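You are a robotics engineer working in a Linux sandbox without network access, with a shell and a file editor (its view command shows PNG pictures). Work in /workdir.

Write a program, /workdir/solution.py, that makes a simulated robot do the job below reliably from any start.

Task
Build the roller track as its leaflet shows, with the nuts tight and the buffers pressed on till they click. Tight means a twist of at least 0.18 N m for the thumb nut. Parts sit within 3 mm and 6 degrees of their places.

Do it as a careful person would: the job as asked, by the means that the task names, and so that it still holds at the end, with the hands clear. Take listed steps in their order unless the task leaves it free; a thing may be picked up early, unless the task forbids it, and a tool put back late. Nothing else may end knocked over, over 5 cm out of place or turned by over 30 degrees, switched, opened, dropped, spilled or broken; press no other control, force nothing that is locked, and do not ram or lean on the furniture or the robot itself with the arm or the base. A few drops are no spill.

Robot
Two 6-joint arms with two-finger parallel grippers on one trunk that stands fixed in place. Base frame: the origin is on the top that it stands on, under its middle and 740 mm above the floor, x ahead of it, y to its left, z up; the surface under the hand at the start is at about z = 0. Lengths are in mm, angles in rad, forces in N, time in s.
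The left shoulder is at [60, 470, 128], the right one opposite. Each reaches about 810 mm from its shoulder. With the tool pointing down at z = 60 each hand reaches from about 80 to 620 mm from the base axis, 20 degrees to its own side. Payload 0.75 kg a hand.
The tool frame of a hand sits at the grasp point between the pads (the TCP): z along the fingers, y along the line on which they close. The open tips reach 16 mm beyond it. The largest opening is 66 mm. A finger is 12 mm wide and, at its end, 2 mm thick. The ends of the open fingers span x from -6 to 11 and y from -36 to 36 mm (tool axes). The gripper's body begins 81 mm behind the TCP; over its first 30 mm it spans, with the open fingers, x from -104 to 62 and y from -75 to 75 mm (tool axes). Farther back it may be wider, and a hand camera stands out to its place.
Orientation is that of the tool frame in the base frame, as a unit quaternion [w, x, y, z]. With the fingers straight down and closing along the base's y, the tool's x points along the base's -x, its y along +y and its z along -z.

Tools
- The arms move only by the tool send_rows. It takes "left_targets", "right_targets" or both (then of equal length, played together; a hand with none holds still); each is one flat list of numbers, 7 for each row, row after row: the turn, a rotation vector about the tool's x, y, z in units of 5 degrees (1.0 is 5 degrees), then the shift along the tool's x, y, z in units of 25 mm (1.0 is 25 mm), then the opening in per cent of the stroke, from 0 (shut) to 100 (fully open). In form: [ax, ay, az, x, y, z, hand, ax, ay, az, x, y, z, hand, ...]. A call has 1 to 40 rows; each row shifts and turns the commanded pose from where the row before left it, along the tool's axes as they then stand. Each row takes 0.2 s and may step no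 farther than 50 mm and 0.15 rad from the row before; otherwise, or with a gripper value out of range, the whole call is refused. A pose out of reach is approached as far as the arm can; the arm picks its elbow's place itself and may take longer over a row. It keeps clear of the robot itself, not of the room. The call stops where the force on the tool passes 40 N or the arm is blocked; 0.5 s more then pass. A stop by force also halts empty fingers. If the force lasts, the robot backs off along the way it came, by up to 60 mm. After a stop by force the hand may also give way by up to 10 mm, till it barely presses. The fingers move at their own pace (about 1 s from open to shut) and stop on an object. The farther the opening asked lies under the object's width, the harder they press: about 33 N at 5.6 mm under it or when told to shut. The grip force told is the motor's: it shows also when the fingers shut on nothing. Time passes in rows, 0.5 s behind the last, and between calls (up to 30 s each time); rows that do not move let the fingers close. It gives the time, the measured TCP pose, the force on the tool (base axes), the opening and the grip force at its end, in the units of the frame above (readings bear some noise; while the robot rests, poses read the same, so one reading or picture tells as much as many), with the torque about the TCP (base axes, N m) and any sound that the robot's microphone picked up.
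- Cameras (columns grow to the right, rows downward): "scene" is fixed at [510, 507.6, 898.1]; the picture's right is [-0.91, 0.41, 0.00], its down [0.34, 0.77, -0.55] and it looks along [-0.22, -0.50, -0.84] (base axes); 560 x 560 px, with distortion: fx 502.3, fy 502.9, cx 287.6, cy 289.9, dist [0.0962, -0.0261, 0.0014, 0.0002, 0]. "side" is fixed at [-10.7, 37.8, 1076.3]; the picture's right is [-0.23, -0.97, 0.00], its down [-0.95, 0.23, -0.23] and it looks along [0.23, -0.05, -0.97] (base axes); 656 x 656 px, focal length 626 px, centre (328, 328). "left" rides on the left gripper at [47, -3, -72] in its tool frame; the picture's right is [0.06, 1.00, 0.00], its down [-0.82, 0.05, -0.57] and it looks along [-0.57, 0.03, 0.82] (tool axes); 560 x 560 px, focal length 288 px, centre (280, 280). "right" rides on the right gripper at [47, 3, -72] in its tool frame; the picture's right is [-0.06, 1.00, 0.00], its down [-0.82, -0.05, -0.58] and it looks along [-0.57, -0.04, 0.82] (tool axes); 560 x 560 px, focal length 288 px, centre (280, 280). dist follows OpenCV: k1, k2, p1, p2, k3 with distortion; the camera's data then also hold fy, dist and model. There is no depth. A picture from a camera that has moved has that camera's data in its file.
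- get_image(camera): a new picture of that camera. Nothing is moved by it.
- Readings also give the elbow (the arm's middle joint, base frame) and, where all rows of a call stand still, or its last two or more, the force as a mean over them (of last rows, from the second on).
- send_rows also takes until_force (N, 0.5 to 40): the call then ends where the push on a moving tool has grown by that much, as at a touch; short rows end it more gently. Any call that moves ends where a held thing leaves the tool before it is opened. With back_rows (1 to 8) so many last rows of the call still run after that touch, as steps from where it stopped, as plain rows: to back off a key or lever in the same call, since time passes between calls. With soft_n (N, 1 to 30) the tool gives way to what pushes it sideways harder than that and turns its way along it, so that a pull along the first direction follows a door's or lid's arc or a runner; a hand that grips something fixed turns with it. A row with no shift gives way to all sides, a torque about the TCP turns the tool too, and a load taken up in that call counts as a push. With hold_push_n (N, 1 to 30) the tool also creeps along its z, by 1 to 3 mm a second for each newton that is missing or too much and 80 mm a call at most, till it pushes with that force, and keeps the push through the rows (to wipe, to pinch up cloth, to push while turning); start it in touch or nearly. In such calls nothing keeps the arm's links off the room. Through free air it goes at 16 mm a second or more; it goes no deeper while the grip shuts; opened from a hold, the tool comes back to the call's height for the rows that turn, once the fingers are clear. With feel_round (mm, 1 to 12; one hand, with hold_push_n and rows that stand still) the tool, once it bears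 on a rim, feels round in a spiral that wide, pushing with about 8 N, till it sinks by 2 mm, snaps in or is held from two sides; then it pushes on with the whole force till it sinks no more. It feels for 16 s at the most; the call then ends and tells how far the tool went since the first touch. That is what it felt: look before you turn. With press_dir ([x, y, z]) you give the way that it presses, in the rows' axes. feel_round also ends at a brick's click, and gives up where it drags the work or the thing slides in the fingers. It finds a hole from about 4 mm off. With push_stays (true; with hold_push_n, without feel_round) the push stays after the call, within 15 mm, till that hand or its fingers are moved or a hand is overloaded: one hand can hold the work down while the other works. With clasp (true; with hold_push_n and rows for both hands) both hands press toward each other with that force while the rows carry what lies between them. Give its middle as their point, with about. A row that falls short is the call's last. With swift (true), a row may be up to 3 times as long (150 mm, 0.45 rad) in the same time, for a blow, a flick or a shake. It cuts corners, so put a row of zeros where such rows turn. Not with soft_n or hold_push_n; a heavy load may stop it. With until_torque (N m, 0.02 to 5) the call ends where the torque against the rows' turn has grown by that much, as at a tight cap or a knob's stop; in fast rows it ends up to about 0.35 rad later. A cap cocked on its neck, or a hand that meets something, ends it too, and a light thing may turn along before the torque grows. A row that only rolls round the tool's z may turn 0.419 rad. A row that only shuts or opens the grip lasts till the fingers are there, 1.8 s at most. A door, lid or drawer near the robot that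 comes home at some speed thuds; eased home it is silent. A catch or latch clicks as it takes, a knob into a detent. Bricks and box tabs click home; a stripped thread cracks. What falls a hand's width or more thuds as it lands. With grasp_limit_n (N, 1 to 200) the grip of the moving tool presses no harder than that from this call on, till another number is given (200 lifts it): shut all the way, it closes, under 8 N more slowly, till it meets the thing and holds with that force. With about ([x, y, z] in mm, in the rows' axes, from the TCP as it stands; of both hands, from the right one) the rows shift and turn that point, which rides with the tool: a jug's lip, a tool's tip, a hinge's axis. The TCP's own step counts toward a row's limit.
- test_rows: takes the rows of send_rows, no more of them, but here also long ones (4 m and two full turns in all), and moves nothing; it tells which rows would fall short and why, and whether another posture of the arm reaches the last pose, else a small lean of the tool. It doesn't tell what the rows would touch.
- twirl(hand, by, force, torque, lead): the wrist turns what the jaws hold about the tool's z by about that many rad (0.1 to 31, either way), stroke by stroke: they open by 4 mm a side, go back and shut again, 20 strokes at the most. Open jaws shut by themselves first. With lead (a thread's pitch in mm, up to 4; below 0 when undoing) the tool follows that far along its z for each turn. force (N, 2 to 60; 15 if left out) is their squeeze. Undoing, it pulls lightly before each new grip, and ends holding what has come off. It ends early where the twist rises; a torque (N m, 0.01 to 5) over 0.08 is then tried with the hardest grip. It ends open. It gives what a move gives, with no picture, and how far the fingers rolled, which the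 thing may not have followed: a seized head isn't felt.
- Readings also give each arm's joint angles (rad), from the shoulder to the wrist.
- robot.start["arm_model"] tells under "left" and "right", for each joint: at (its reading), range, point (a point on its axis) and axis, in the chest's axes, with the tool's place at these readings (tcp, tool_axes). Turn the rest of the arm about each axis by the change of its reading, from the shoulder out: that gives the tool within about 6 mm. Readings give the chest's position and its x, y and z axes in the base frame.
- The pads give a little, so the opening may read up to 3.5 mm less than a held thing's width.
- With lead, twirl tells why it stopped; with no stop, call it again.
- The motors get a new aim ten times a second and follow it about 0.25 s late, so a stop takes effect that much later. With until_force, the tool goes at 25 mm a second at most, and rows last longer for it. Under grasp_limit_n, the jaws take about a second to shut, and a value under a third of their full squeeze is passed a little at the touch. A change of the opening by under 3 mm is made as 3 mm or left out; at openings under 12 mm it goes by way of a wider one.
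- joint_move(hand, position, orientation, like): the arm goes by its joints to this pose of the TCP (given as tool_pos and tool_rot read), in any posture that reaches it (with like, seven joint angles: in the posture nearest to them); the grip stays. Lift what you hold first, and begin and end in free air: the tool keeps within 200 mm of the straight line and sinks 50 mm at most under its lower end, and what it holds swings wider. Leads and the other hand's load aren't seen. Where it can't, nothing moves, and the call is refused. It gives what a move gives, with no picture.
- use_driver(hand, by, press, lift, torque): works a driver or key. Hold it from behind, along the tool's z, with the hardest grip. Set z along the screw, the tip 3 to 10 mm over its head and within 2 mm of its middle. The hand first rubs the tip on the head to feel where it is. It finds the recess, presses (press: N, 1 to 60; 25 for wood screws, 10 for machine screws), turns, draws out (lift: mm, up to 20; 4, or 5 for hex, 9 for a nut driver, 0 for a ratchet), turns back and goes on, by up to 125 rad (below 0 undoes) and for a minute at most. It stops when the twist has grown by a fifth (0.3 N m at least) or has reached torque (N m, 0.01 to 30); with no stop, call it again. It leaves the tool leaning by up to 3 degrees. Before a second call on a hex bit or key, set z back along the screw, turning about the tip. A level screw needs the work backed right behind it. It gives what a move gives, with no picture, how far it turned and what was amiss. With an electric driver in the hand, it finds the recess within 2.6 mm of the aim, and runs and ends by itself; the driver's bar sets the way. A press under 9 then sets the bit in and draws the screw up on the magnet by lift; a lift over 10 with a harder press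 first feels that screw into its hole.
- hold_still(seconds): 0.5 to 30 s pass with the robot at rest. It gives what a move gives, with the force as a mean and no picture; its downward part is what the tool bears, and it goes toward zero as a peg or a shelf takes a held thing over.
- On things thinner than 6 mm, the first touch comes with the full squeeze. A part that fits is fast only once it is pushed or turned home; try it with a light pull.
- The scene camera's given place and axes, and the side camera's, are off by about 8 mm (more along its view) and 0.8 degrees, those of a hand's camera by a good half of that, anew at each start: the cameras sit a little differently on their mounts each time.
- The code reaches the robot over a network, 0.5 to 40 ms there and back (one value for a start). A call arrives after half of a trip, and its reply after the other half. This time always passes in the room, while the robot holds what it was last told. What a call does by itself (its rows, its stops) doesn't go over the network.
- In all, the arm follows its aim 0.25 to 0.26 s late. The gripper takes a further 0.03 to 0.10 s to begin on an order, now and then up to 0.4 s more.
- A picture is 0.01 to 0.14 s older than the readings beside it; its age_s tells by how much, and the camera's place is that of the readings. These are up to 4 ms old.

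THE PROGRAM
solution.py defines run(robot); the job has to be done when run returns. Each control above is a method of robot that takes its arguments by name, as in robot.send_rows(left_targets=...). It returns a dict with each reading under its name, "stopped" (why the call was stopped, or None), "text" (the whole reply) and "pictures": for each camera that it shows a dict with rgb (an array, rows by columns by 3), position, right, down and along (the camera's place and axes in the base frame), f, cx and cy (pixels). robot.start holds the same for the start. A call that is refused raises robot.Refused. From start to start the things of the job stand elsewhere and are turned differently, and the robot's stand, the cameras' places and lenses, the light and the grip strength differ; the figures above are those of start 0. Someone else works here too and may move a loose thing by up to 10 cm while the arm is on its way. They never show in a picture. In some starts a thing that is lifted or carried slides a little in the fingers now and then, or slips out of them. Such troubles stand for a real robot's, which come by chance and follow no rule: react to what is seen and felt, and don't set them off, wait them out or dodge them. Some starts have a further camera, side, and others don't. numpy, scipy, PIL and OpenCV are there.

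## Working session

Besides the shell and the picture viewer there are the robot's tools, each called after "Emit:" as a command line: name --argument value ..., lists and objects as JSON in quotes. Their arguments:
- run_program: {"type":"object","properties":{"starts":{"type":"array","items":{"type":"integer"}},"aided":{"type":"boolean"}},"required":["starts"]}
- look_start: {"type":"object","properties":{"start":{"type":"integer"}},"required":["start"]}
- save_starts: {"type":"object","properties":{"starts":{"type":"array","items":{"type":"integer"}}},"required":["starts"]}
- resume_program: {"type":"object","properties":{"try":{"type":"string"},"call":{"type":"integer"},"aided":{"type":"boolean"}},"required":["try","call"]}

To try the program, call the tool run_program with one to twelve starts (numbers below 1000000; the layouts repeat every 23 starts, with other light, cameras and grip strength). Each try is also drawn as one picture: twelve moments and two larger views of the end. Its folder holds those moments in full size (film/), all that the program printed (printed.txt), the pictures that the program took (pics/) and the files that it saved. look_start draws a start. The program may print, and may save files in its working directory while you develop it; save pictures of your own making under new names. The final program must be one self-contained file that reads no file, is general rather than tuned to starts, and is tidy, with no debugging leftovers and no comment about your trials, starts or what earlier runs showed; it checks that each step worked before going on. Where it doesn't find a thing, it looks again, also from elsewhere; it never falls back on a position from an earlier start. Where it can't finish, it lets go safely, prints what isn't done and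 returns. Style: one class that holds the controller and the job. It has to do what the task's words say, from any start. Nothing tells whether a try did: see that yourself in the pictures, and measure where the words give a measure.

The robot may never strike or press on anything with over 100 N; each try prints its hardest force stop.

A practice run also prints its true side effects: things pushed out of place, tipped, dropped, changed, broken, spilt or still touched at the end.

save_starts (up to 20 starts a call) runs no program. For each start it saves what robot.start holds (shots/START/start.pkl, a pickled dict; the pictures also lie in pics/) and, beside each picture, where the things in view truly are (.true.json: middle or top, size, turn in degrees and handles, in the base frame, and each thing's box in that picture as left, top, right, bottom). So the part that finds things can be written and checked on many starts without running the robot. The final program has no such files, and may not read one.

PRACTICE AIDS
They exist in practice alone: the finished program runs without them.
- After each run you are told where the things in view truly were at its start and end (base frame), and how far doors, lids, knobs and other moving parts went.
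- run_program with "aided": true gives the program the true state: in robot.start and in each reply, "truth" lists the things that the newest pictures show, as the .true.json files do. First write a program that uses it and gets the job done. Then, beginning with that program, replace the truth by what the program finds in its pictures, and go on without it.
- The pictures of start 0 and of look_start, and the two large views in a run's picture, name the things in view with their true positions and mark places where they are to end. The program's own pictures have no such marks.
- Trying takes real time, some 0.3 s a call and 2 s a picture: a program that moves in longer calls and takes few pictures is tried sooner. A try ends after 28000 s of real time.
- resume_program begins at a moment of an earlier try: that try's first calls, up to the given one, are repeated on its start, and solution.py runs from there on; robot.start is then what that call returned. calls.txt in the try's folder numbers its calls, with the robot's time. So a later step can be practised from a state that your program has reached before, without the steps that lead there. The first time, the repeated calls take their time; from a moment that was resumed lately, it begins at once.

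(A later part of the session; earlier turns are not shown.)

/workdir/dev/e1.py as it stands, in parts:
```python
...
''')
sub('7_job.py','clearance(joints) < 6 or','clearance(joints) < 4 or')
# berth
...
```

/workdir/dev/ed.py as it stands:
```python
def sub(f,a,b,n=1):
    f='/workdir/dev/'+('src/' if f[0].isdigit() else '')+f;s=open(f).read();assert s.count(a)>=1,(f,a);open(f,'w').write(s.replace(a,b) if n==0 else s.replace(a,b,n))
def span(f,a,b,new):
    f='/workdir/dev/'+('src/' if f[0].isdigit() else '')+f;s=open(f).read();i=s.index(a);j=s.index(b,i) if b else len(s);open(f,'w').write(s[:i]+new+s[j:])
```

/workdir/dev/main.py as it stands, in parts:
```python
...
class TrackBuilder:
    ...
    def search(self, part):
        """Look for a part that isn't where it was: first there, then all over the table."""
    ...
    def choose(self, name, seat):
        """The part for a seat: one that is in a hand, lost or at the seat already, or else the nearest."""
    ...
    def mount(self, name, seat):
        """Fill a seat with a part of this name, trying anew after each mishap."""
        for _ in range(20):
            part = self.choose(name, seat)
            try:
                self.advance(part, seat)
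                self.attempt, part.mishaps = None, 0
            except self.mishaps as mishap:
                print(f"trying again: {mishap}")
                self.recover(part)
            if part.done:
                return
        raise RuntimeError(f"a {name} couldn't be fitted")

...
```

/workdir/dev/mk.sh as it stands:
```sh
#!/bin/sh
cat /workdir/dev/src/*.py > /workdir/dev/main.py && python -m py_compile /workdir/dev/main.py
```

```bash
cd /workdir/runs; grep -l -i "crack" 03*/log.txt; python - <<'E'
import glob,re,numpy as np
for f in sorted(glob.glob('03[15]_*/log.txt')):
    via=None;n=sw=v=0
    for l in open(f):
        m=re.search(r'plan (.*) at \[(.*?)\] (\w+) cost.*?(direct|via \[(.*)\])',l)
        if m:
            p=np.array(m[2].split(),float);n+=1
            if via is not None and np.linalg.norm(p-via)>25: sw+=1
            via=np.array(m[5].split(),float) if m[5] else None;v+=via is not None
    print(f[:12],n,v,sw,end=' | ')
E
echo; sed -n 60,197p ../dev/src/1_geometry.py
```

```text
031_start184 22 4 1 | 031_start185 0 0 0 | 031_start186 21 4 0 | 031_start187 22 5 2 | 031_start188 21 3 0 | 031_start189 20 3 0 | 031_start190 0 0 0 | 031_start191 20 3 0 | 031_start192 21 3 0 | 031_start193 21 4 0 | 031_start194 22 4 0 | 031_start195 22 5 1 | 035_start246 19 3 0 | 035_start247 20 3 0 | 035_start248 21 4 0 | 035_start253 21 4 0 | 035_start254 22 4 2 | 035_start260 18 2 0 | 
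    carry = adjoint(axes)
    return carry @ np.diag(np.square(sigmas)) @ carry.T


def facing(pose):
    """A pose's rotation alone."""
    return shift(-pose[:3, 3]) @ pose


def upright(pose):
    """The pose on the table with the same place and heading."""
    return shift(*pose[:2, 3], 0) @ turn(Z * np.arctan2(pose[1, 0], pose[0, 0]))


def offset(one, other):
    """How far two poses are apart, counting a degree as a millimetre."""
    return norm(untwist(inv(one) @ other) * (1, 1, 1, 57, 57, 57))


def between(start, end, share):
    return shift((end[:3, 3] - start[:3, 3]) * share) @ start @ turn(untwist(inv(start) @ end)[3:] * share)


# ------------------------------------------------------------------------------------------------------ the arms

DOWN = np.diag([-1., 1, -1, 1])
SIDE = {"left": -1, "right": 1}
OTHER = {"left": "right", "right": "left"}
SHOULDER = {"left": np.array([60., 470, 128]), "right": np.array([60., -470, 128])}
UPPER_ARM, FOREARM, HAND = np.array([59.5, 0, 300]), 300., 199.7
JOINT_LOW = np.array([-2.9, -0.44, 0.55, -2.9, 0.25, -2.97])
JOINT_HIGH = np.array([2.9, 1.17, 2.95, 2.9, 2.13, 2.97])
RAISED, TUCKED = np.array([-0.05, 1.55, 0, 1.65]), np.array([-0.35, 1.7, 0, 1.8])    # joints 2 to 5, hand high up
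PLAY = np.array([2.8, 18, 7.5, 2, 3.5, 3]) * 1e-3      # how far friction lets each joint trail its aim
SAG = np.array([0, -2, -1, 0, 0, 0]) * 1e-3            # the middle of that play
HIGH = SAG - PLAY * (0, 0.7, 0.7, 0, 0, 0)             # a lead under which the arm trails above its way, not below
LAST_JOINT = np.eye(6)[5]
STROKE = 66.
PAD = np.array([4., 0, 8])                             # the middle of the pads, in the tool's axes
CAMERA = {"left": shift(50.5, -2, -78) @ turn(np.array([-28, -26.5, 83.5]) * DEG),
          "right": shift(51.5, 3, -77.5) @ turn(np.array([-26.8, -28.8, 90.5]) * DEG)}


def chain(hand, joints):
    """The tool's pose at these joint angles, with each joint's axis and a point on it."""
    side = SIDE[hand]
    pose, axes, points = shift(SHOULDER[hand]), [], []
    for axis, angle, link in zip((side * Z, Y, Y, side * Z, Y, side * Z), joints,
                                 (0 * Z, UPPER_ARM, FOREARM * Z, 0 * Z, 0 * Z, HAND * Z)):
        axes.append(pose[:3, :3] @ axis)
        points.append(pose[:3, 3])
        pose = pose @ turn(axis * angle) @ shift(link)
    return pose, np.array(axes), np.array(points)


def forward(hand, joints):
    return chain(hand, joints)[0]


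def jacobian(hand, joints, point=(0, 0, 0)):
    pose, axes, points = chain(hand, joints)
    return np.vstack([np.cross(axes, apply(pose, point) - points).T, axes.T])


def inverse(hand, pose):
    """The joint angles for a pose, elbow up; out of reach the arm comes out stretched."""
    side, upper = SIDE[hand], norm(UPPER_ARM)
    wrist = pose[:3, 3] - pose[:3, 2] * HAND - SHOULDER[hand]
    heading, kink = np.arctan2(wrist[1], wrist[0]), np.arctan2(UPPER_ARM[0], UPPER_ARM[2])
    bend = np.arccos(min(1, max(-1, (wrist @ wrist - upper ** 2 - FOREARM ** 2) / (2 * upper * FOREARM))))
    lean = (np.arctan2(np.hypot(*wrist[:2]), wrist[2])
            - np.arctan2(FOREARM * np.sin(bend), upper + FOREARM * np.cos(bend)))
    rest = turn(-Y * (lean + bend)) @ turn(-Z * heading) @ pose
    return np.array([side * heading, lean - kink, bend + kink, side * np.arctan2(rest[1, 2], rest[0, 2]),
                     np.arctan2(np.hypot(*rest[:2, 2]), rest[2, 2]), side * np.arctan2(rest[2, 1], -rest[2, 0])])


def joint_room(joints):
    """How far the joints are from the nearest end of their working range."""
    return min((joints - JOINT_LOW).min(), (JOINT_HIGH - joints).min())


@functools.lru_cache(None)
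def gripper_balls(gap):
    """Balls (x, y, z, radius) in the tool's axes that cover the gripper; those of its body include a margin."""
    balls = []
    for z in (16, 12, 8, 3, -3, -10, -18, -27, -37, -46, -55, -64):
        back, front, inner, outer = (np.interp(-z, (-16, 37, 52, 73), ends) for ends in
                                     ((-1.5, -22, -29, -23), (9, 20, 27, 25), (0, 5.5, 7, 7), (2.4, 25, 31, 32)))
        balls += [(x, side * (gap / 2 + y), z, (16 - z) / 20) for side in (1, -1) for y in (inner, outer)
                  for x in np.linspace(back, front, 3 if z > -5 else 5)]
    balls += [(x, y, -87, 20) for x in (-18, 14) for y in np.linspace(-60, 60, 7)]
    balls += [(55, 0, -85, 16), (36, 0, -86, 10), (-50, 0, -122, 18), (-12, 0, -120, 36), (-10, 0, -160, 45)]
    balls += [(x, y, z, 20) for x, z in ((-78, -118), (-100, -106), (-104, -122)) for y in (-14, 14)]
    return np.array(balls + [(0, 0, -HAND, 48)])


def finger_outline(gap):
    """Sharp edges of the two fingers, by which a hand's camera finds its own place."""
    lines = []
    for side in (1, -1):
        front, back, root, low, high = (np.array((x, side * (gap / 2 + y), z)) for x, y, z in (
            (9, -0.05, 15.5), (-1.43, -0.1, 15.97), (-26.14, 6.82, -51.7), (8.54, 2.26, 14.8), (19.03, 24.84, -37)))
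        lines += [(front, back, 8), (back, root, 40),
                  (low + (high - low) * 0.03, low + (high - low) * (0.9 if gap > 45 else 0.7), 30)]
    return solid(lines)


def finger_hulls(gap):
    """Corners of convex pieces that hide what lies behind the fingers."""
    blade = [(9, 0, 16), (-1.5, 0, 16), (9, 2.4, 16), (-1.5, 2.4, 16),
             (-27, 6.8, -52), (-27, 30, -52), (19.5, 25, -37), (18.5, 5.5, -37)]
    root = [(x, y, z) for x, z in ((19, -37), (25, -42), (28, -52), (24, -78), (-22, -78), (-26, -55))
            for y in (6.5, 33)]
    return [(np.array(piece) + Y * gap / 2) * (1, side, 1) for piece in (blade, root) for side in (1, -1)]


def apart(balls, others):
    """The least distance between two sets of balls."""
    return (cdist(balls[:, :3], others[:, :3]) - balls[:, 3:] - others[:, 3]).min()


def sweep(start, end):
    """Postures from one to another, all joints turning evenly, about a centimetre apart."""
    return np.linspace(start, end, int(norm((end - start) * (550, 550, 400, 200, 200, 150)) / 10) + 2)


def paced(hand, postures):
    """The postures of a leg at which rows end: gently at both ends, and within a row's limits."""
    poses = [forward(hand, joints) for joints in postures]
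    steps = [untwist(inv(one) @ two) for one, two in zip(poses, poses[1:])]
    rows = np.cumsum([0] + [max(norm(step[:3]) / 40, norm(step[3:]) / 0.135, 1e-6) for step in steps])
    if rows[-1] < 0.01:
        return []
    marks = np.cumsum([0.5] + [1] * int(rows[-1]) + [0.5, 0.2])
    return np.transpose([np.interp(marks / marks[-1] * rows[-1], rows, angles) for angles in np.transpose(postures)])
```

```bash
cd /workdir/dev; sed -n 69,304p src/3_vision.py
```

```text
def in_sight(view, points, others):
    """Which points, in the camera's axes, are in the picture and hidden neither by the fingers nor by others."""
    seen = (points[:, 2] > 15) & lookup(view.free, project(view, points))
    for shape, pose in others:
        back = inv(pose)
        seen[seen] = ~hidden(shape, apply(back, points[seen]), back[:3, 3], 0.8)
    return seen


def visible_edges(view, shape, pose, others):
    """The edge points that show when the shape has this pose in the camera's axes, with their pixels, their
    normals in the picture and how a twist of the shape moves them along those normals."""
    eye = inv(pose)[:3, 3]
    points, ways = [shape.points], [shape.ways]
    for axis, middle, radius, half, count in shape.drums:
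        along = np.eye(3)[axis]
        toward = (eye - middle) * (1 - along)
        near = min(radius / norm(toward), 1)
        toward = toward / norm(toward)
        for side in (1, -1) if count else ():
            rim = middle + radius * (near * toward + side * np.sqrt(1 - near ** 2) * np.cross(along, toward))
            points.append(rim + np.outer(np.linspace(-half, half, count + 2)[1:-1], along))
            ways.append(np.tile(along, (count, 1)))
    if shape.fillet:
        height, radius, rounding, count = shape.fillet
        out = np.array([spin[:3, 0] for spin in spins(Z, count)])
        slope = np.arctan((radius - out @ eye) / (eye[2] - height))
        out, slope = out[slope > 0], slope[slope > 0, None]
        points.append(out * (radius + rounding * np.cos(slope)) + Z * (height + rounding * np.sin(slope)))
        ways.append(np.cross(Z, out))
    points, ways = np.vstack(points), np.vstack(ways)
    placed = apply(pose, points)
    pixels = project(view, placed)
    tangents = project(view, apply(pose, points + 0.1 * ways)) - pixels
    lengths = norm(tangents, axis=1)
    keep = lengths * placed[:, 2] > 0.025 * view.focal
    keep[keep] = in_sight(view, placed[keep], others)
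    keep[keep] = ~hidden(shape, points[keep], eye, -0.25)
    points, placed, normals = points[keep], placed[keep], tangents[keep, ::-1] * (1, -1) / lengths[keep, None]
    pull = np.c_[normals, -(normals * placed[:, :2]).sum(1) / placed[:, 2]] * view.focal / placed[:, 2:] @ pose[:3, :3]
    return Record(points=points, pixels=pixels[keep], normals=normals, motion=np.c_[pull, np.cross(points, pull)])


def edge_offsets(view, edges, reach):
    """Along each normal, where the three strongest edges of the picture lie and how much they count."""
    steps = np.arange(-reach - 1.5, reach + 1.6, 0.5)
    pixels = edges.pixels[:, None] + steps[:, None] * edges.normals[:, None]
    along = edges.normals[:, None, ::-1] * (1, -1)
    profile = sum(sample(shading(view).image, pixels + along * k, cv2.BORDER_REPLICATE) for k in (-1, 0, 1)) / 3
    change = norm(profile[:, 2:] - profile[:, :-2], axis=2)
    before, here, after = change[:, :-2], change[:, 1:-1], change[:, 2:]
    peak = (here > before) & (here >= after) & lookup(view.free, pixels[:, 2:-2])
    offsets = steps[2:-2] + peak * 0.25 * (before - after) / np.minimum(before - 2 * here + after, -1e-9)
    strength = peak * here / (norm(profile[:, 2:-2], axis=2) + 0.4)
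    best = np.argsort(-strength, 1)[:, :3]
    strength, offsets = np.take_along_axis(strength, best, 1), np.take_along_axis(offsets, best, 1)
    return offsets, strength ** 2 / (strength ** 2 + 0.025 ** 2) * np.sqrt(strength / (strength[:, :1] + 1e-9))


def refine(view, shape, guess, doubt, start, others=(), rounds=((5, 2.5), (3, 1.2), (2, 0.7))):
    """Pull a shape's edges from a start onto those of the picture, held by a guess with the covariance doubt.

    The fit's score is the share of edges that are found; ends is that share among those that lie across its x.
    """
    fit = nothing = Record(pose=start, score=0., ends=0., count=0, information=np.zeros((6, 6)), doubt=doubt)
    hold = inv(doubt)
    for reach, width in rounds:
        edges = visible_edges(view, shape, fit.pose, others)
        if len(edges.points) < 6:
            return nothing
        offsets, strength = edge_offsets(view, edges, reach)
        step, drift, scale = np.zeros(6), untwist(inv(guess) @ fit.pose), max(width, 1) ** -2
        for _ in range(6):
            weights = strength * np.exp(-0.5 * ((offsets - (edges.motion @ step)[:, None]) / width) ** 2)
            weights = weights / (weights.sum(1, keepdims=True) + 0.25) * scale
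            information = (edges.motion.T * weights.sum(1)) @ edges.motion
            step = np.linalg.solve(information + hold, edges.motion.T @ (weights * offsets).sum(1) - hold @ drift)
        hits = (strength * np.exp(-0.5 * (offsets - (edges.motion @ step)[:, None]) ** 2)).max(1)
        crosswise = (edges.motion[:, 0] / norm(edges.motion[:, :3], axis=1)) ** 2
        fit = Record(pose=fit.pose @ twist(step), score=hits.mean(), count=len(hits), information=information,
                     ends=(hits @ crosswise + 0.5) / (crosswise.sum() + 1), doubt=inv(information + hold))
    return fit


def locate(view, shape, guess, doubt, others=(), tries=600):
    """The best fit of a shape near a guess: a random search on the directions of edges, then refinement."""
    edges, random = visible_edges(view, shape, guess, others), np.random.default_rng(0)
    if len(edges.points) < 6:
        return refine(view, shape, guess, doubt, guess, others)
    chosen = random.permutation(len(edges.points))[:240]
    across, down = edges.normals[chosen].T
    wanted, root = np.c_[across ** 2 - down ** 2, 2 * across * down].astype(np.float32), np.linalg.cholesky(doubt)
    variances, axes = np.linalg.eigh(2 * root.T @ edges.motion.T @ edges.motion @ root / len(edges.points))
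    reach, root, slopes = np.sqrt(variances.clip(1e-9)), root @ axes, shading(view).slopes * view.free[..., None]

    def merit(trials, blur):
        twists = trials.reshape(-1, 6) @ root.T
        turned = edges.points[chosen] @ Rotation.from_rotvec(twists[:, 3:]).as_matrix().transpose(0, 2, 1)
        pixels = project(view, apply(guess, turned + twists[:, None, :3]))
        found = sample(cv2.GaussianBlur(slopes, (0, 0), blur), pixels)
        return (found * wanted).sum(2).mean(1).reshape(trials.shape[:-1]) * np.exp(-(trials ** 2).sum(-1) / 150)

    blur = float(np.clip(reach.max() / 5, 1, 4))
    trials = random.normal(size=(tries, 6))
    trials, best = trials[np.argsort(-merit(trials, blur))], []
    while len(trials) and len(best) < 20:
        best.append(trials[0])
        trials = trials[norm((trials - trials[0]) * reach, axis=1) > 1.5 * blur]
    best = np.array(best)
    for width in np.maximum(blur * np.array([1, 0.8, 0.6, 0.5, 0.3, 0.3]), 0.7):
        trials = best[:, None] + random.normal(size=(len(best), 40, 6)) * np.minimum(0.5, 0.7 * width / reach)
        trials[:, 0] = best
        merits = merit(trials, width)
        best = trials[np.arange(len(best)), merits.argmax(1)][np.argsort(-merits.max(1))[:max(3, len(best) * 3 // 4)]]
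    fits = [refine(view, shape, guess, doubt, guess @ twist(root @ trial), others) for trial in (np.zeros(6), *best)]
    return max(fits, key=lambda fit: fit.score * min(fit.count, len(edges.points) * 0.8)
               * np.exp(-norm(np.linalg.solve(root, untwist(inv(guess) @ fit.pose))) ** 2 / 300))


def relocate(view, shape, guess, doubt, others):
    """Like locate, but a shape is also found that has plainly moved farther than the doubt allows, or lengthwise."""
    near, far = locate(view, shape, guess, doubt, others), locate(view, shape, guess, 16 * doubt, others, 2500)
    poor = near.score < 0.72 or near.ends < 0.6
    best = far if far.score > near.score + (0.04 if poor else 0.12) and far.count > 0.7 * near.count else near
    if poor and shape.high[0] > 50:
        slid = [locate(view, shape, start @ shift(x, 0, 0), 2 * doubt + np.diag([100, 0, 0, 0, 0, 0]), others)
                for start in (guess, far.pose) for x in range(-100, 101, 20)]
        best = max([best] + [fit for fit in slid if fit.ends > 0.7 and fit.count > 0.7 * best.count],
                   key=lambda fit: fit.score - 0.008 * norm((inv(guess) @ fit.pose)[1:3, 3]))
    return best


def worth(fit):
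    """How much a fit counts against others of the same part."""
    return fit.score * min(fit.count, 60) ** 0.3


def colour_share(view, kind, pose, others):
    """The share of a part's visible skin that has its colour, at this pose in the camera's axes."""
    points = apply(pose, kind.skin)
    points = points[in_sight(view, points, others)]
    return lookup(coloured(view, kind.colour), project(view, points)).mean() if len(points) > 1 else 0.


def hole_evidence(view, pose, others):
    """How plainly a view shows that a buffer at this pose has its hole in the end where it should be, from -1 to 1."""
    eye = inv(pose)[:3, 3]
    face, circle = 20 * np.sign(eye[2]) * Z, np.array([spin[:3, 0] for spin in spins(Z, 16)])
    points = apply(pose, [circle * radius + face for radius in (1, 2.2, 6, 7.2)]).reshape(-1, 3)
    if not in_sight(view, points, others).all():
        return 0.
    middle, rim = sample(shading(view).image, project(view, points).reshape(2, -1, 2)).sum(2).mean(1) + 0.02
    slant, span = abs(eye[2] - face[2]) / norm(eye - face), norm(eye - face)
    return (np.clip((0.7 - middle / rim) / 0.25, -1, 1) * -np.sign(eye[2]) * np.clip((slant - 0.3) / 0.3, 0, 1)
            * min(1, 250 / span) ** 2)


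MAP_CORNER, MAP_STEP = np.array([-80., -760]), 2.
MAP = np.stack(np.meshgrid(np.arange(440), np.arange(640)), -1) * MAP_STEP + MAP_CORNER


def from_above(view, colour, heights):
    """Maps of the table: where something of this colour may stand at all these heights, and what the view covers."""
    filled = covered = cv2.circle(np.zeros(MAP.shape[:2], np.uint8),
                                  ((view.pose[:2, 3] - MAP_CORNER) / MAP_STEP).astype(int).tolist(),
                                  int(1.5 * view.pose[2, 3] / MAP_STEP), 1, -1) > 0
    lens = np.c_[np.eye(3, 2) * view.focal, [*view.centre, 1]] @ inv(view.pose)[:3]
    masks = np.dstack([coloured(view, colour), view.free]).astype(np.float32)
    for height in heights:
        plane = lens @ np.c_[np.eye(4, 2) * MAP_STEP, [*MAP_CORNER, height, 1]]
        seen = cv2.warpPerspective(masks, plane, MAP.shape[1::-1], flags=cv2.INTER_LINEAR | cv2.WARP_INVERSE_MAP)
        filled, covered = filled & (seen[..., 0] > 0.4), covered & (seen[..., 1] > 0.9)
    return filled & covered, covered


def blobs(filled, size):
    """Poses on the table for the patches of a map that could be all or most of an outline of this size."""
    poses, filled = [], filled.astype(np.uint8)
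    if size[0] > 100:
        filled = cv2.morphologyEx(filled, cv2.MORPH_OPEN, np.ones((1 + size[1] // 14 * 2,) * 2, np.uint8))
    for contour in cv2.findContours(filled, cv2.RETR_EXTERNAL, cv2.CHAIN_APPROX_SIMPLE)[0]:
        middle, sides, angle = cv2.minAreaRect(contour)
        width, length = (np.sort(sides) + 1) * MAP_STEP
        if 0.55 * size[0] < length < 1.15 * size[0] + 12 and 0.4 * size[1] < width < 1.5 * size[1] + 8:
            heading = turn(Z * (angle + 90 * (sides[0] < sides[1])) * DEG)
            pose, missing = shift(*(MAP_CORNER + np.array(middle) * MAP_STEP), 0) @ heading, (size[0] - length) / 2
            poses += [pose @ shift(x, 0, 0) for x in ((-missing, missing) if missing > 8 else (0,))]
    return poses


def tumbled_guesses(view, kind, known, tries=30000):
    """Poses, best first, in which a part that lies anyhow would fill pixels of its colour, apart from known balls."""
    random = np.random.default_rng(0)
    skin = random.permutation(np.r_[kind.skin, kind.balls[:, :3]])[:30]
    wanted, taken = coloured(view, kind.colour), np.zeros(view.free.shape, np.uint8)
    for *point, radius in carried(inv(view.pose), known):
        cv2.circle(taken, project(view, np.array(point)).clip(-999, 999).astype(int).tolist(),
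                   int(1.1 * radius * view.focal / max(point[2], 50)), 1, -1)
    cover = cv2.GaussianBlur(np.where(view.free, wanted * (1 - 0.7 * taken), 0.4).astype(np.float32), (0, 0), 3)
    pixels = np.argwhere(cover > 0.6)[:, ::-1]
    if not len(pixels):
        return
    turns = Rotation.random(tries, random).as_matrix()
    heights = turns[:, 2] @ kind.balls[:, :3].T
    middle = (kind.balls[:, 3] - heights).max(1) + 55 * random.random(tries) ** 3
    rays = np.c_[(random.choice(pixels, tries) - view.centre) / view.focal, np.ones(tries)] @ view.pose[:3, :3].T
    points = view.pose[:3, 3] + rays * ((middle - view.pose[2, 3]) / np.minimum(rays[:, 2], -0.1))[:, None]
    placed = apply(inv(view.pose), skin @ turns.transpose(0, 2, 1) + points[:, None])
    cover -= cv2.blur(cover, (61, 61)) ** 4         # a wide patch is something else
    merit = sample(cover, project(view, placed)).mean(1) * (middle + heights.max(1) < 95) * (rays[:, 2] < -0.6)
    order = np.argsort(-merit)[:tries // 20]
    while len(order):
        yield np.r_[np.c_[turns[order[0]], points[order[0]]], [[0, 0, 0, 1]]]
        order = order[norm(placed[order] - placed[order[0]], axis=2).max(1) > 8 + kind.shape.high.max() / 12]


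def frame_guesses(view, count=4):
    """Where the frame may be, from its three slate crossbars with bare wood between them."""
    slate, wood = (from_above(view, colour, (20,))[0][::2, ::2].astype(np.float32) for colour in ("slate", "wood"))
    step, found = 2 * MAP_STEP, []
    x, y = np.meshgrid(*[np.arange(-46, 47) * step] * 2)
    for angle in np.arange(0, 180, 4) * DEG:
        along, across = x * np.cos(angle) + y * np.sin(angle), y * np.cos(angle) - x * np.sin(angle)
        inside = (abs(across) < 62) & (abs(along) < 156)
        bars = inside & ((abs(along) < 18) | (abs(along) > 120))
        match = cv2.filter2D(slate - wood, -1, (2. * bars - 1. * (inside & ~bars)).astype(np.float32),
                             borderType=cv2.BORDER_CONSTANT)
        _, best, _, place = cv2.minMaxLoc(match)
        found.append((best, shift(*(MAP_CORNER + np.array(place) * step), 0) @ turn(Z * angle)))
    poses = []
    for _, pose in sorted(found, key=lambda entry: -entry[0]):
        if all(norm(pose[:, 3] - other[:, 3]) > 25 or abs(pose[:, 0] @ other[:, 0]) < 0.98 for other in poses):
            poses.append(pose)
    return [pose @ flip @ shift(4.7, 0, 0) for pose in poses[:count] for flip in spins(Z, 2)]
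```

```bash
cd /workdir/dev; python - <<'E'
from ed import *
sub('7_job.py','''        for _ in range(20):
            part = self.choose(name, seat)
            try:''','''        part = None
        for _ in range(20):
            if part is None or part.mishaps:
                part = self.choose(name, seat)
            try:''')
E
sh mk.sh; awk 'length>120' main.py; diff final_v1.py main.py; cp main.py ../solution.py; cp main.py final_v2.py; python -c "import main"
```

```text
1900a1901
>         part = None
1902c1903,1904
<             part = self.choose(name, seat)
---
>             if part is None or part.mishaps:
>                 part = self.choose(name, seat)
```

Emit:
run_program --starts '[223,224,225,41217,90533,137041,268930,404777,555012,731466]'

```text
start 223: the program ran to its end; ended at 1393 s after 948 calls; force stops 0; side effects: none; picture: runs/036_start223/film.png
truly, at the start (base frame, mm): track frame middle [260.0, -78.0, 38.0], turned -94.0 degrees; steel roller middle [229.0, 213.0, 22.0], turned 19.0 degrees; steel roller middle [312.0, 241.0, 22.0], turned 19.0 degrees; brake roller middle [188.0, 198.0, 22.0], turned 19.0 degrees; steel roller middle [396.0, 270.0, 22.0], turned 19.0 degrees; steel roller middle [271.0, 227.0, 22.0], turned 19.0 degrees; brake roller middle [354.0, 255.0, 22.0], turned 19.0 degrees; guide rail middle [405.0, -59.0, 9.0], turned -91.0 degrees; guide rail middle [450.0, -150.0, 9.0], turned -92.0 degrees; stop plate middle [422.0, -390.0, 45.0], turned -92.0 degrees; route flag middle [418.0, -497.0, 66.0], turned -92.0 degrees; rubber buffer middle [34.0, -165.0, 11.0], turned 172.0 degrees; thumb nut middle [268.0, -399.0, 9.0], turned 152.0 degrees; thumb nut middle [537.0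, -414.0, 9.0], turned 106.0 degrees; rubber buffer middle [195.0, -481.0, 11.0], turned 153.0 degrees; thumb nut middle [342.0, -547.0, 9.0], turned 40.0 degrees
truly, at the end (base frame, mm): track frame middle [261.0, -78.0, 38.0], turned -94.0 degrees; steel roller middle [259.0, -118.0, 43.0], turned -94.0 degrees; steel roller middle [268.0, 20.0, 43.0], turned -94.0 degrees; brake roller middle [254.0, -164.0, 43.0], turned -94.0 degrees; steel roller middle [271.0, 65.0, 43.0], turned 86.0 degrees; steel roller middle [262.0, -73.0, 43.0], turned -94.0 degrees; brake roller middle [263.0, -26.0, 43.0], turned -94.0 degrees; guide rail middle [341.0, -55.0, 59.0], turned 86.0 degrees; guide rail middle [185.0, -43.0, 59.0], turned 86.0 degrees; stop plate middle [250.0, -232.0, 55.0], turned 176.0 degrees; route flag middle [331.0, -210.0, 110.0], turned 86.0 degrees; rubber buffer middle [283.0, -211.0, 52.0], turned -82.0 degrees; thumb nut middle [334.0, -146.0, 77.0], turned -143.0 degrees; thumb nut middle [347.0, 37.0, 77.0], turned 118.0 degrees; rubber buffer middle [219.0, -207.0, 52.0], turned 153.0 degrees; thumb nut middle [191.0, 48.0, 77.0], turned 148.0 degrees

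start 224: the program ran to its end; ended at 1438 s after 933 calls; force stops 0; side effects: none; picture: runs/036_start224/film.png
truly, at the start (base frame, mm): track frame middle [269.0, -123.0, 38.0], turned -89.0 degrees; steel roller middle [219.0, 228.0, 22.0], turned -7.0 degrees; steel roller middle [306.0, 217.0, 22.0], turned -7.0 degrees; brake roller middle [175.0, 233.0, 22.0], turned -7.0 degrees; steel roller middle [394.0, 206.0, 22.0], turned -7.0 degrees; steel roller middle [263.0, 222.0, 22.0], turned -7.0 degrees; brake roller middle [350.0, 212.0, 22.0], turned -7.0 degrees; guide rail middle [420.0, -191.0, 9.0], turned -85.0 degrees; guide rail middle [479.0, -148.0, 9.0], turned -92.0 degrees; stop plate middle [355.0, -445.0, 45.0], turned -78.0 degrees; route flag middle [377.0, -550.0, 66.0], turned -78.0 degrees; rubber buffer middle [571.0, -519.0, 11.0], turned -92.0 degrees; thumb nut middle [91.0, -59.0, 9.0], turned 29.0 degrees; thumb nut middle [222.0, -343.0, 9.0], turned -91.0 degrees; rubber buffer middle [254.0, -483.0, 11.0], turned -129.0 degrees; thumb nut middle [260.0, -537.0, 9.0], turned -71.0 degrees
truly, at the end (base frame, mm): track frame middle [269.0, -123.0, 38.0], turned -89.0 degrees; steel roller middle [268.0, -25.0, 43.0], turned -89.0 degrees; steel roller middle [269.0, -163.0, 43.0], turned -89.0 degrees; brake roller middle [269.0, -72.0, 43.0], turned -89.0 degrees; steel roller middle [267.0, 20.0, 43.0], turned 91.0 degrees; steel roller middle [269.0, -118.0, 43.0], turned -89.0 degrees; brake roller middle [269.0, -210.0, 43.0], turned 91.0 degrees; guide rail middle [190.0, -96.0, 59.0], turned 91.0 degrees; guide rail middle [346.0, -93.0, 59.0], turned 91.0 degrees; stop plate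 middle [271.0, -277.0, 55.0], turned 1.0 degrees; route flag middle [349.0, -249.0, 110.0], turned 91.0 degrees; rubber buffer middle [302.0, -254.0, 52.0], turned -115.0 degrees; thumb nut middle [348.0, -185.0, 77.0], turned 15.0 degrees; thumb nut middle [192.0, -187.0, 77.0], turned -71.0 degrees; rubber buffer middle [238.0, -255.0, 52.0], turned -157.0 degrees; thumb nut middle [190.0, -3.0, 77.0], turned 41.0 degrees
trying again: the buffer isn't where it was

start 225: the program ran to its end; ended at 1384 s after 918 calls; force stops 0; side effects: none; picture: runs/036_start225/film.png
truly, at the start (base frame, mm): track frame middle [183.0, -52.0, 38.0], turned -97.0 degrees; steel roller middle [173.0, 279.0, 22.0], turned -14.0 degrees; steel roller middle [259.0, 258.0, 22.0], turned -14.0 degrees; brake roller middle [131.0, 290.0, 22.0], turned -14.0 degrees; steel roller middle [344.0, 237.0, 22.0], turned -14.0 degrees; steel roller middle [216.0, 269.0, 22.0], turned -14.0 degrees; brake roller middle [301.0, 248.0, 22.0], turned -14.0 degrees; guide rail middle [332.0, -19.0, 9.0], turned 88.0 degrees; guide rail middle [497.0, 26.0, 9.0], turned -93.0 degrees; stop plate middle [410.0, -262.0, 45.0], turned -91.0 degrees; route flag middle [408.0, -369.0, 66.0], turned -91.0 degrees; rubber buffer middle [128.0, -289.0, 11.0], turned 180.0 degrees; thumb nut middle [343.0, -211.0, 9.0], turned 142.0 degrees; thumb nut middle [522.0, -298.0, 9.0], turned -47.0 degrees; rubber buffer middle [557.0, -492.0, 11.0], turned 84.0 degrees; thumb nut middle [228.0, -370.0, 9.0], turned -112.0 degrees
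truly, at the end (base frame, mm): track frame middle [182.0, -53.0, 38.0], turned -97.0 degrees; steel roller middle [194.0, 44.0, 43.0], turned -97.0 degrees; steel roller middle [177.0, -93.0, 43.0], turned -97.0 degrees; brake roller middle [188.0, -1.0, 43.0], turned -97.0 degrees; steel roller middle [201.0, 89.0, 43.0], turned 83.0 degrees; steel roller middle [183.0, -47.0, 43.0], turned -97.0 degrees; brake roller middle [171.0, -138.0, 43.0], turned 83.0 degrees; guide rail middle [263.0, -34.0, 59.0], turned 83.0 degrees; guide rail middle [108.0, -15.0, 59.0], turned -97.0 degrees; stop plate middle [164.0, -206.0, 55.0], turned 173.0 degrees; route flag middle [245.0, -189.0, 110.0], turned -97.0 degrees; rubber buffer middle [198.0, -187.0, 52.0], turned -14.0 degrees; thumb nut middle [252.0, -125.0, 77.0], turned -159.0 degrees; thumb nut middle [119.0, 77.0, 77.0], turned 37.0 degrees; rubber buffer middle [134.0, -179.0, 52.0], turned -7.0 degrees; thumb nut middle [274.0, 58.0, 77.0], turned -50.0 degrees
trying again: the buffer isn't where it was

start 41217: the program ran to its end; ended at 1305 s after 918 calls; force stops 0; side effects: none; picture: runs/036_start41217/film.png
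truly, at the start (base frame, mm): track frame middle [189.0, -99.0, 38.0], turned -83.0 degrees; steel roller middle [228.0, 248.0, 22.0], turned 20.0 degrees; steel roller middle [311.0, 278.0, 22.0], turned 20.0 degrees; brake roller middle [187.0, 233.0, 22.0], turned 20.0 degrees; steel roller middle [394.0, 308.0, 22.0], turned 20.0 degrees; steel roller middle [270.0, 263.0, 22.0], turned 20.0 degrees; brake roller middle [353.0, 293.0, 22.0], turned 20.0 degrees; guide rail middle [421.0, -63.0, 9.0], turned -89.0 degrees; guide rail middle [491.0, -40.0, 9.0], turned -86.0 degrees; stop plate middle [399.0, -332.0, 45.0], turned -97.0 degrees; route flag middle [386.0, -439.0, 66.0], turned -97.0 degrees; rubber buffer middle [365.0, -146.0, 11.0], turned 29.0 degrees; thumb nut middle [238.0, -417.0, 9.0], turned -23.0 degrees; thumb nut middle [256.0, -488.0, 9.0], turned -133.0 degrees; rubber buffer middle [483.0, -265.0, 11.0], turned -36.0 degrees; thumb nut middle [141.0, -323.0, 9.0], turned -80.0 degrees
truly, at the end (base frame, mm): track frame middle [189.0, -99.0, 38.0], turned -83.0 degrees; steel roller middle [192.0, -140.0, 43.0], turned -83.0 degrees; steel roller middle [177.0, -2.0, 43.0], turned -83.0 degrees; brake roller middle [198.0, -185.0, 43.0], turned -83.0 degrees; steel roller middle [173.0, 43.0, 43.0], turned 97.0 degrees; steel roller middle [188.0, -94.0, 43.0], turned -83.0 degrees; brake roller middle [183.0, -48.0, 43.0], turned -83.0 degrees; guide rail middle [107.0, -80.0, 59.0], turned 97.0 degrees; guide rail middle [263.0, -61.0, 59.0], turned -83.0 degrees; stop plate middle [207.0, -252.0, 55.0], turned -173.0 degrees; route flag middle [281.0, -216.0, 110.0], turned -83.0 degrees; rubber buffer middle [172.0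, -233.0, 52.0], turned -39.0 degrees; thumb nut middle [273.0, -153.0, 77.0], turned 55.0 degrees; thumb nut middle [97.0, 12.0, 77.0], turned 10.0 degrees; rubber buffer middle [236.0, -226.0, 52.0], turned -79.0 degrees; thumb nut middle [119.0, -171.0, 77.0], turned -141.0 degrees

start 90533: the program ran to its end; ended at 1575 s after 1012 calls; force stops 0; side effects: none; picture: runs/036_start90533/film.png
truly, at the start (base frame, mm): track frame middle [207.0, -32.0, 38.0], turned 114.0 degrees; steel roller middle [312.0, 288.0, 22.0], turned 18.0 degrees; steel roller middle [396.0, 315.0, 22.0], turned 18.0 degrees; brake roller middle [270.0, 275.0, 22.0], turned 18.0 degrees; steel roller middle [479.0, 341.0, 22.0], turned 18.0 degrees; steel roller middle [354.0, 301.0, 22.0], turned 18.0 degrees; brake roller middle [437.0, 328.0, 22.0], turned 18.0 degrees; guide rail middle [405.0, 1.0, 9.0], turned -94.0 degrees; guide rail middle [462.0, 16.0, 9.0], turned -88.0 degrees; stop plate middle [432.0, -263.0, 45.0], turned -94.0 degrees; route flag middle [424.0, -369.0, 66.0], turned -94.0 degrees; rubber buffer middle [350.0, -365.0, 11.0], turned 57.0 degrees; thumb nut middle [225.0, -343.0, 9.0], turned -153.0 degrees; thumb nut middle [150.0, -366.0, 9.0], turned 21.0 degrees; rubber buffer middle [213.0, -285.0, 11.0], turned 44.0 degrees; thumb nut middle [517.0, -452.0, 9.0], turned -127.0 degrees
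truly, at the end (base frame, mm): track frame middle [207.0, -32.0, 38.0], turned 114.0 degrees; steel roller middle [266.0, -162.0, 43.0], turned 114.0 degrees; steel roller middle [209.0, -37.0, 43.0], turned 114.0 degrees; brake roller middle [229.0, -79.0, 43.0], turned 114.0 degrees; steel roller middle [190.0, 5.0, 43.0], turned -66.0 degrees; steel roller middle [248.0, -121.0, 43.0], turned 114.0 degrees; brake roller middle [172.0, 47.0, 43.0], turned -66.0 degrees; guide rail middle [147.0, -89.0, 59.0], turned 114.0 degrees; guide rail middle [291.0, -26.0, 59.0], turned -66.0 degrees; stop plate middle [144.0, 109.0, 55.0], turned 24.0 degrees; route flag middle [83.0, 53.0, 110.0], turned 115.0 degrees; rubber buffer middle [183.0, 101.0, 52.0], turned -52.0 degrees; thumb nut middle [185.0, -173.0, 77.0], turned -76.0 degrees; thumb nut middle [328.0, -110.0, 77.0], turned 160.0 degrees; rubber buffer middle [125.0, 75.0, 52.0], turned 15.0 degrees; thumb nut middle [110.0, -5.0, 77.0], turned 99.0 degrees
trying again: the thumb nut isn't where it was

start 137041: the program ran to its end; ended at 1516 s after 968 calls; force stops 0; side effects: none; picture: runs/036_start137041/film.png
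truly, at the start (base frame, mm): track frame middle [293.0, -76.0, 38.0], turned -88.0 degrees; steel roller middle [176.0, 272.0, 22.0], turned -8.0 degrees; steel roller middle [264.0, 259.0, 22.0], turned -8.0 degrees; brake roller middle [133.0, 278.0, 22.0], turned -8.0 degrees; steel roller middle [351.0, 247.0, 22.0], turned -8.0 degrees; steel roller middle [220.0, 266.0, 22.0], turned -8.0 degrees; brake roller middle [307.0, 253.0, 22.0], turned -8.0 degrees; guide rail middle [428.0, -42.0, 9.0], turned -92.0 degrees; guide rail middle [476.0, -38.0, 9.0], turned 91.0 degrees; stop plate middle [438.0, -334.0, 45.0], turned -94.0 degrees; route flag middle [430.0, -441.0, 66.0], turned -94.0 degrees; rubber buffer middle [100.0, -220.0, 11.0], turned -119.0 degrees; thumb nut middle [145.0, -73.0, 9.0], turned -151.0 degrees; thumb nut middle [300.0, -493.0, 9.0], turned 54.0 degrees; rubber buffer middle [242.0, -328.0, 11.0], turned 152.0 degrees; thumb nut middle [340.0, -343.0, 9.0], turned 0.0 degrees
truly, at the end (base frame, mm): track frame middle [292.0, -76.0, 38.0], turned -88.0 degrees; steel roller middle [288.0, 67.0, 43.0], turned 92.0 degrees; steel roller middle [292.0, -71.0, 43.0], turned -88.0 degrees; brake roller middle [291.0, -25.0, 43.0], turned -88.0 degrees; steel roller middle [293.0, -117.0, 43.0], turned -88.0 degrees; steel roller middle [288.0, 21.0, 43.0], turned -88.0 degrees; brake roller middle [294.0, -162.0, 43.0], turned 92.0 degrees; guide rail middle [212.0, -50.0, 59.0], turned 92.0 degrees; guide rail middle [368.0, -46.0, 59.0], turned 92.0 degrees; stop plate middle [298.0, -231.0, 55.0], turned -178.0 degrees; route flag middle [375.0, -201.0, 110.0], turned 92.0 degrees; rubber buffer middle [329.0, -206.0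, 52.0], turned -77.0 degrees; thumb nut middle [216.0, -143.0, 77.0], turned -162.0 degrees; thumb nut middle [209.0, 41.0, 77.0], turned -75.0 degrees; rubber buffer middle [265.0, -209.0, 52.0], turned -140.0 degrees; thumb nut middle [372.0, -137.0, 77.0], turned 60.0 degrees
trying again: the brake roller isn't where it was
trying again: the buffer isn't where it was
trying again: the thumb nut or the frame has shifted

start 268930: the program ran to its end; ended at 1759 s after 1095 calls; force stops 0; side effects: none; picture: runs/036_start268930/film.png
truly, at the start (base frame, mm): track frame middle [279.0, -34.0, 38.0], turned -97.0 degrees; steel roller middle [287.0, 294.0, 22.0], turned -6.0 degrees; steel roller middle [374.0, 284.0, 22.0], turned -6.0 degrees; brake roller middle [243.0, 299.0, 22.0], turned -6.0 degrees; steel roller middle [462.0, 274.0, 22.0], turned -6.0 degrees; steel roller middle [331.0, 289.0, 22.0], turned -6.0 degrees; brake roller middle [418.0, 279.0, 22.0], turned -6.0 degrees; guide rail middle [420.0, -1.0, 9.0], turned -91.0 degrees; guide rail middle [464.0, -85.0, 9.0], turned -91.0 degrees; stop plate middle [408.0, -337.0, 45.0], turned -92.0 degrees; route flag middle [404.0, -444.0, 66.0], turned -92.0 degrees; rubber buffer middle [119.0, -15.0, 11.0], turned 69.0 degrees; thumb nut middle [264.0, -276.0, 9.0], turned 124.0 degrees; thumb nut middle [142.0, -340.0, 9.0], turned -27.0 degrees; rubber buffer middle [525.0, -286.0, 11.0], turned 81.0 degrees; thumb nut middle [297.0, -421.0, 9.0], turned -106.0 degrees
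truly, at the end (base frame, mm): track frame middle [279.0, -33.0, 38.0], turned -97.0 degrees; steel roller middle [280.0, -28.0, 43.0], turned -97.0 degrees; steel roller middle [291.0, 64.0, 43.0], turned -97.0 degrees; brake roller middle [268.0, -119.0, 43.0], turned 83.0 degrees; steel roller middle [298.0, 109.0, 43.0], turned -97.0 degrees; steel roller middle [275.0, -74.0, 43.0], turned -97.0 degrees; brake roller middle [285.0, 18.0, 43.0], turned -97.0 degrees; guide rail middle [360.0, -14.0, 59.0], turned -98.0 degrees; guide rail middle [205.0, 4.0, 59.0], turned 83.0 degrees; stop plate middle [259.0, -186.0, 55.0], turned 173.0 degrees; route flag middle [341.0, -170.0, 110.0], turned -97.0 degrees; rubber buffer middle [294.0, -168.0, 52.0], turned -150.0 degrees; thumb nut middle [348.0, -106.0, 77.0], turned 154.0 degrees; thumb nut middle [193.0, -86.0, 77.0], turned 53.0 degrees; rubber buffer middle [230.0, -160.0, 52.0], turned 92.0 degrees; thumb nut middle [217.0, 96.0, 77.0], turned -145.0 degrees
trying again: the buffer isn't where it was
trying again: the right arm was stopped: stopped in row 7 (right hand): the held thing left the tool; the commanded pose is now the measured one
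trying again: the right arm was stopped: stopped in row 27 (right hand): the held thing left the tool; the commanded pose is now the measured one

start 404777: the program ran to its end; ended at 1806 s after 1168 calls; force stops 0; side effects: none; picture: runs/036_start404777/film.png
truly, at the start (base frame, mm): track frame middle [289.0, -20.0, 38.0], turned -94.0 degrees; steel roller middle [232.0, 296.0, 22.0], turned 14.0 degrees; steel roller middle [318.0, 317.0, 22.0], turned 14.0 degrees; brake roller middle [189.0, 286.0, 22.0], turned 14.0 degrees; steel roller middle [403.0, 337.0, 22.0], turned 14.0 degrees; steel roller middle [275.0, 306.0, 22.0], turned 14.0 degrees; brake roller middle [360.0, 327.0, 22.0], turned 14.0 degrees; guide rail middle [424.0, -5.0, 9.0], turned -93.0 degrees; guide rail middle [470.0, -32.0, 9.0], turned -90.0 degrees; stop plate middle [440.0, -286.0, 45.0], turned -77.0 degrees; route flag middle [463.0, -390.0, 66.0], turned -77.0 degrees; rubber buffer middle [137.0, 22.0, 11.0], turned -73.0 degrees; thumb nut middle [213.0, -312.0, 9.0], turned 111.0 degrees; thumb nut middle [352.0, -386.0, 9.0], turned 120.0 degrees; rubber buffer middle [49.0, -158.0, 11.0], turned 78.0 degrees; thumb nut middle [334.0, -316.0, 9.0], turned 163.0 degrees
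truly, at the end (base frame, mm): track frame middle [288.0, -20.0, 38.0], turned -94.0 degrees; steel roller middle [285.0, -60.0, 43.0], turned -93.0 degrees; steel roller middle [295.0, 78.0, 43.0], turned 87.0 degrees; brake roller middle [284.0, -106.0, 43.0], turned 86.0 degrees; steel roller middle [298.0, 123.0, 43.0], turned 87.0 degrees; steel roller middle [288.0, -14.0, 43.0], turned -93.0 degrees; brake roller middle [292.0, 31.0, 43.0], turned -93.0 degrees; guide rail middle [367.0, 3.0, 59.0], turned -93.0 degrees; guide rail middle [212.0, 14.0, 59.0], turned -94.0 degrees; stop plate middle [279.0, -174.0, 55.0], turned 176.0 degrees; route flag middle [359.0, -151.0, 110.0], turned -93.0 degrees; rubber buffer middle [312.0, -153.0, 52.0], turned -134.0 degrees; thumb nut middle [206.0, -78.0, 77.0], turned -108.0 degrees; thumb nut middle [373.0, 96.0, 77.0], turned -151.0 degrees; rubber buffer middle [248.0, -149.0, 52.0], turned -170.0 degrees; thumb nut middle [362.0, -88.0, 77.0], turned -146.0 degrees
trying again: the left arm was stopped: stopped in row 9 (left hand): the held thing left the tool; the commanded pose is now the measured one
trying again: the right arm was stopped: stopped in row 10 (right hand): the held thing left the tool; the commanded pose is now the measured one
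trying again: the thumb nut or the frame has shifted
trying again: the left arm was stopped: stopped in row 13 (left hand): the held thing left the tool; the commanded pose is now the measured one
trying again: the thumb nut isn't where it was

start 555012: the program ran to its end; ended at 1394 s after 1023 calls; force stops 1, the hardest at 42 N; side effects: none; picture: runs/036_start555012/film.png
truly, at the start (base frame, mm): track frame middle [297.0, -70.0, 38.0], turned -91.0 degrees; steel roller middle [344.0, 289.0, 22.0], turned 0.0 degrees; steel roller middle [432.0, 289.0, 22.0], turned 0.0 degrees; brake roller middle [300.0, 288.0, 22.0], turned 0.0 degrees; steel roller middle [520.0, 290.0, 22.0], turned 0.0 degrees; steel roller middle [388.0, 289.0, 22.0], turned 0.0 degrees; brake roller middle [476.0, 290.0, 22.0], turned 0.0 degrees; guide rail middle [415.0, -20.0, 9.0], turned -90.0 degrees; guide rail middle [470.0, -42.0, 9.0], turned 89.0 degrees; stop plate middle [414.0, -336.0, 45.0], turned -88.0 degrees; route flag middle [418.0, -443.0, 66.0], turned -88.0 degrees; rubber buffer middle [155.0, -217.0, 11.0], turned 141.0 degrees; thumb nut middle [143.0, -127.0, 9.0], turned -60.0 degrees; thumb nut middle [564.0, -461.0, 9.0], turned -95.0 degrees; rubber buffer middle [537.0, -320.0, 11.0], turned 162.0 degrees; thumb nut middle [152.0, -44.0, 9.0], turned 104.0 degrees
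truly, at the end (base frame, mm): track frame middle [297.0, -71.0, 38.0], turned -91.0 degrees; steel roller middle [297.0, -111.0, 43.0], turned -91.0 degrees; steel roller middle [298.0, 27.0, 43.0], turned -91.0 degrees; brake roller middle [296.0, -157.0, 43.0], turned 89.0 degrees; steel roller middle [299.0, 73.0, 43.0], turned -91.0 degrees; steel roller middle [296.0, -65.0, 43.0], turned -91.0 degrees; brake roller middle [297.0, -19.0, 43.0], turned 89.0 degrees; guide rail middle [376.0, -42.0, 59.0], turned -91.0 degrees; guide rail middle [220.0, -41.0, 59.0], turned -91.0 degrees; stop plate middle [296.0, -225.0, 55.0], turned 180.0 degrees; route flag middle [375.0, -199.0, 110.0], turned 89.0 degrees; rubber buffer middle [327.0, -202.0, 52.0], turned -84.0 degrees; thumb nut middle [218.0, -133.0, 77.0], turned -31.0 degrees; thumb nut middle [220.0, 51.0, 77.0], turned -167.0 degrees; rubber buffer middle [263.0, -202.0, 52.0], turned -61.0 degrees; thumb nut middle [376.0, 49.0, 77.0], turned 35.0 degrees
trying again: the right arm was stopped: stopped in row 5 (right hand): the force on the tool passed its limit at 42 N (the readings are from after the stop); the commanded pose is now the measured one

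start 731466: the program ran to its end; ended at 1417 s after 933 calls; force stops 0; side effects: none; picture: runs/036_start731466/film.png
truly, at the start (base frame, mm): track frame middle [246.0, -82.0, 38.0], turned -88.0 degrees; steel roller middle [215.0, 294.0, 22.0], turned 22.0 degrees; steel roller middle [296.0, 328.0, 22.0], turned 22.0 degrees; brake roller middle [174.0, 278.0, 22.0], turned 22.0 degrees; steel roller middle [378.0, 361.0, 22.0], turned 22.0 degrees; steel roller middle [256.0, 311.0, 22.0], turned 22.0 degrees; brake roller middle [337.0, 344.0, 22.0], turned 22.0 degrees; guide rail middle [417.0, -46.0, 9.0], turned -95.0 degrees; guide rail middle [467.0, -54.0, 9.0], turned -90.0 degrees; stop plate middle [427.0, -303.0, 45.0], turned -101.0 degrees; route flag middle [406.0, -408.0, 66.0], turned -101.0 degrees; rubber buffer middle [54.0, -277.0, 11.0], turned -92.0 degrees; thumb nut middle [117.0, -99.0, 9.0], turned -18.0 degrees; thumb nut middle [317.0, -384.0, 9.0], turned -133.0 degrees; rubber buffer middle [298.0, -449.0, 11.0], turned -28.0 degrees; thumb nut middle [212.0, -346.0, 9.0], turned 86.0 degrees
truly, at the end (base frame, mm): track frame middle [246.0, -82.0, 38.0], turned -88.0 degrees; steel roller middle [247.0, -123.0, 43.0], turned -88.0 degrees; steel roller middle [243.0, 16.0, 43.0], turned -88.0 degrees; brake roller middle [249.0, -168.0, 43.0], turned 92.0 degrees; steel roller middle [243.0, 61.0, 43.0], turned 92.0 degrees; steel roller middle [245.0, -77.0, 43.0], turned -88.0 degrees; brake roller middle [245.0, -30.0, 43.0], turned -88.0 degrees; guide rail middle [167.0, -56.0, 59.0], turned 92.0 degrees; guide rail middle [324.0, -50.0, 59.0], turned -88.0 degrees; stop plate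 middle [251.0, -236.0, 55.0], turned -178.0 degrees; route flag middle [329.0, -207.0, 110.0], turned -88.0 degrees; rubber buffer middle [218.0, -214.0, 52.0], turned -19.0 degrees; thumb nut middle [170.0, -148.0, 77.0], turned 63.0 degrees; thumb nut middle [164.0, 36.0, 77.0], turned -59.0 degrees; rubber buffer middle [282.0, -212.0, 52.0], turned -48.0 degrees; thumb nut middle [326.0, -143.0, 77.0], turned -164.0 degrees
trying again: the buffer isn't where it was
trying again: the flag lies differently than planned for
```

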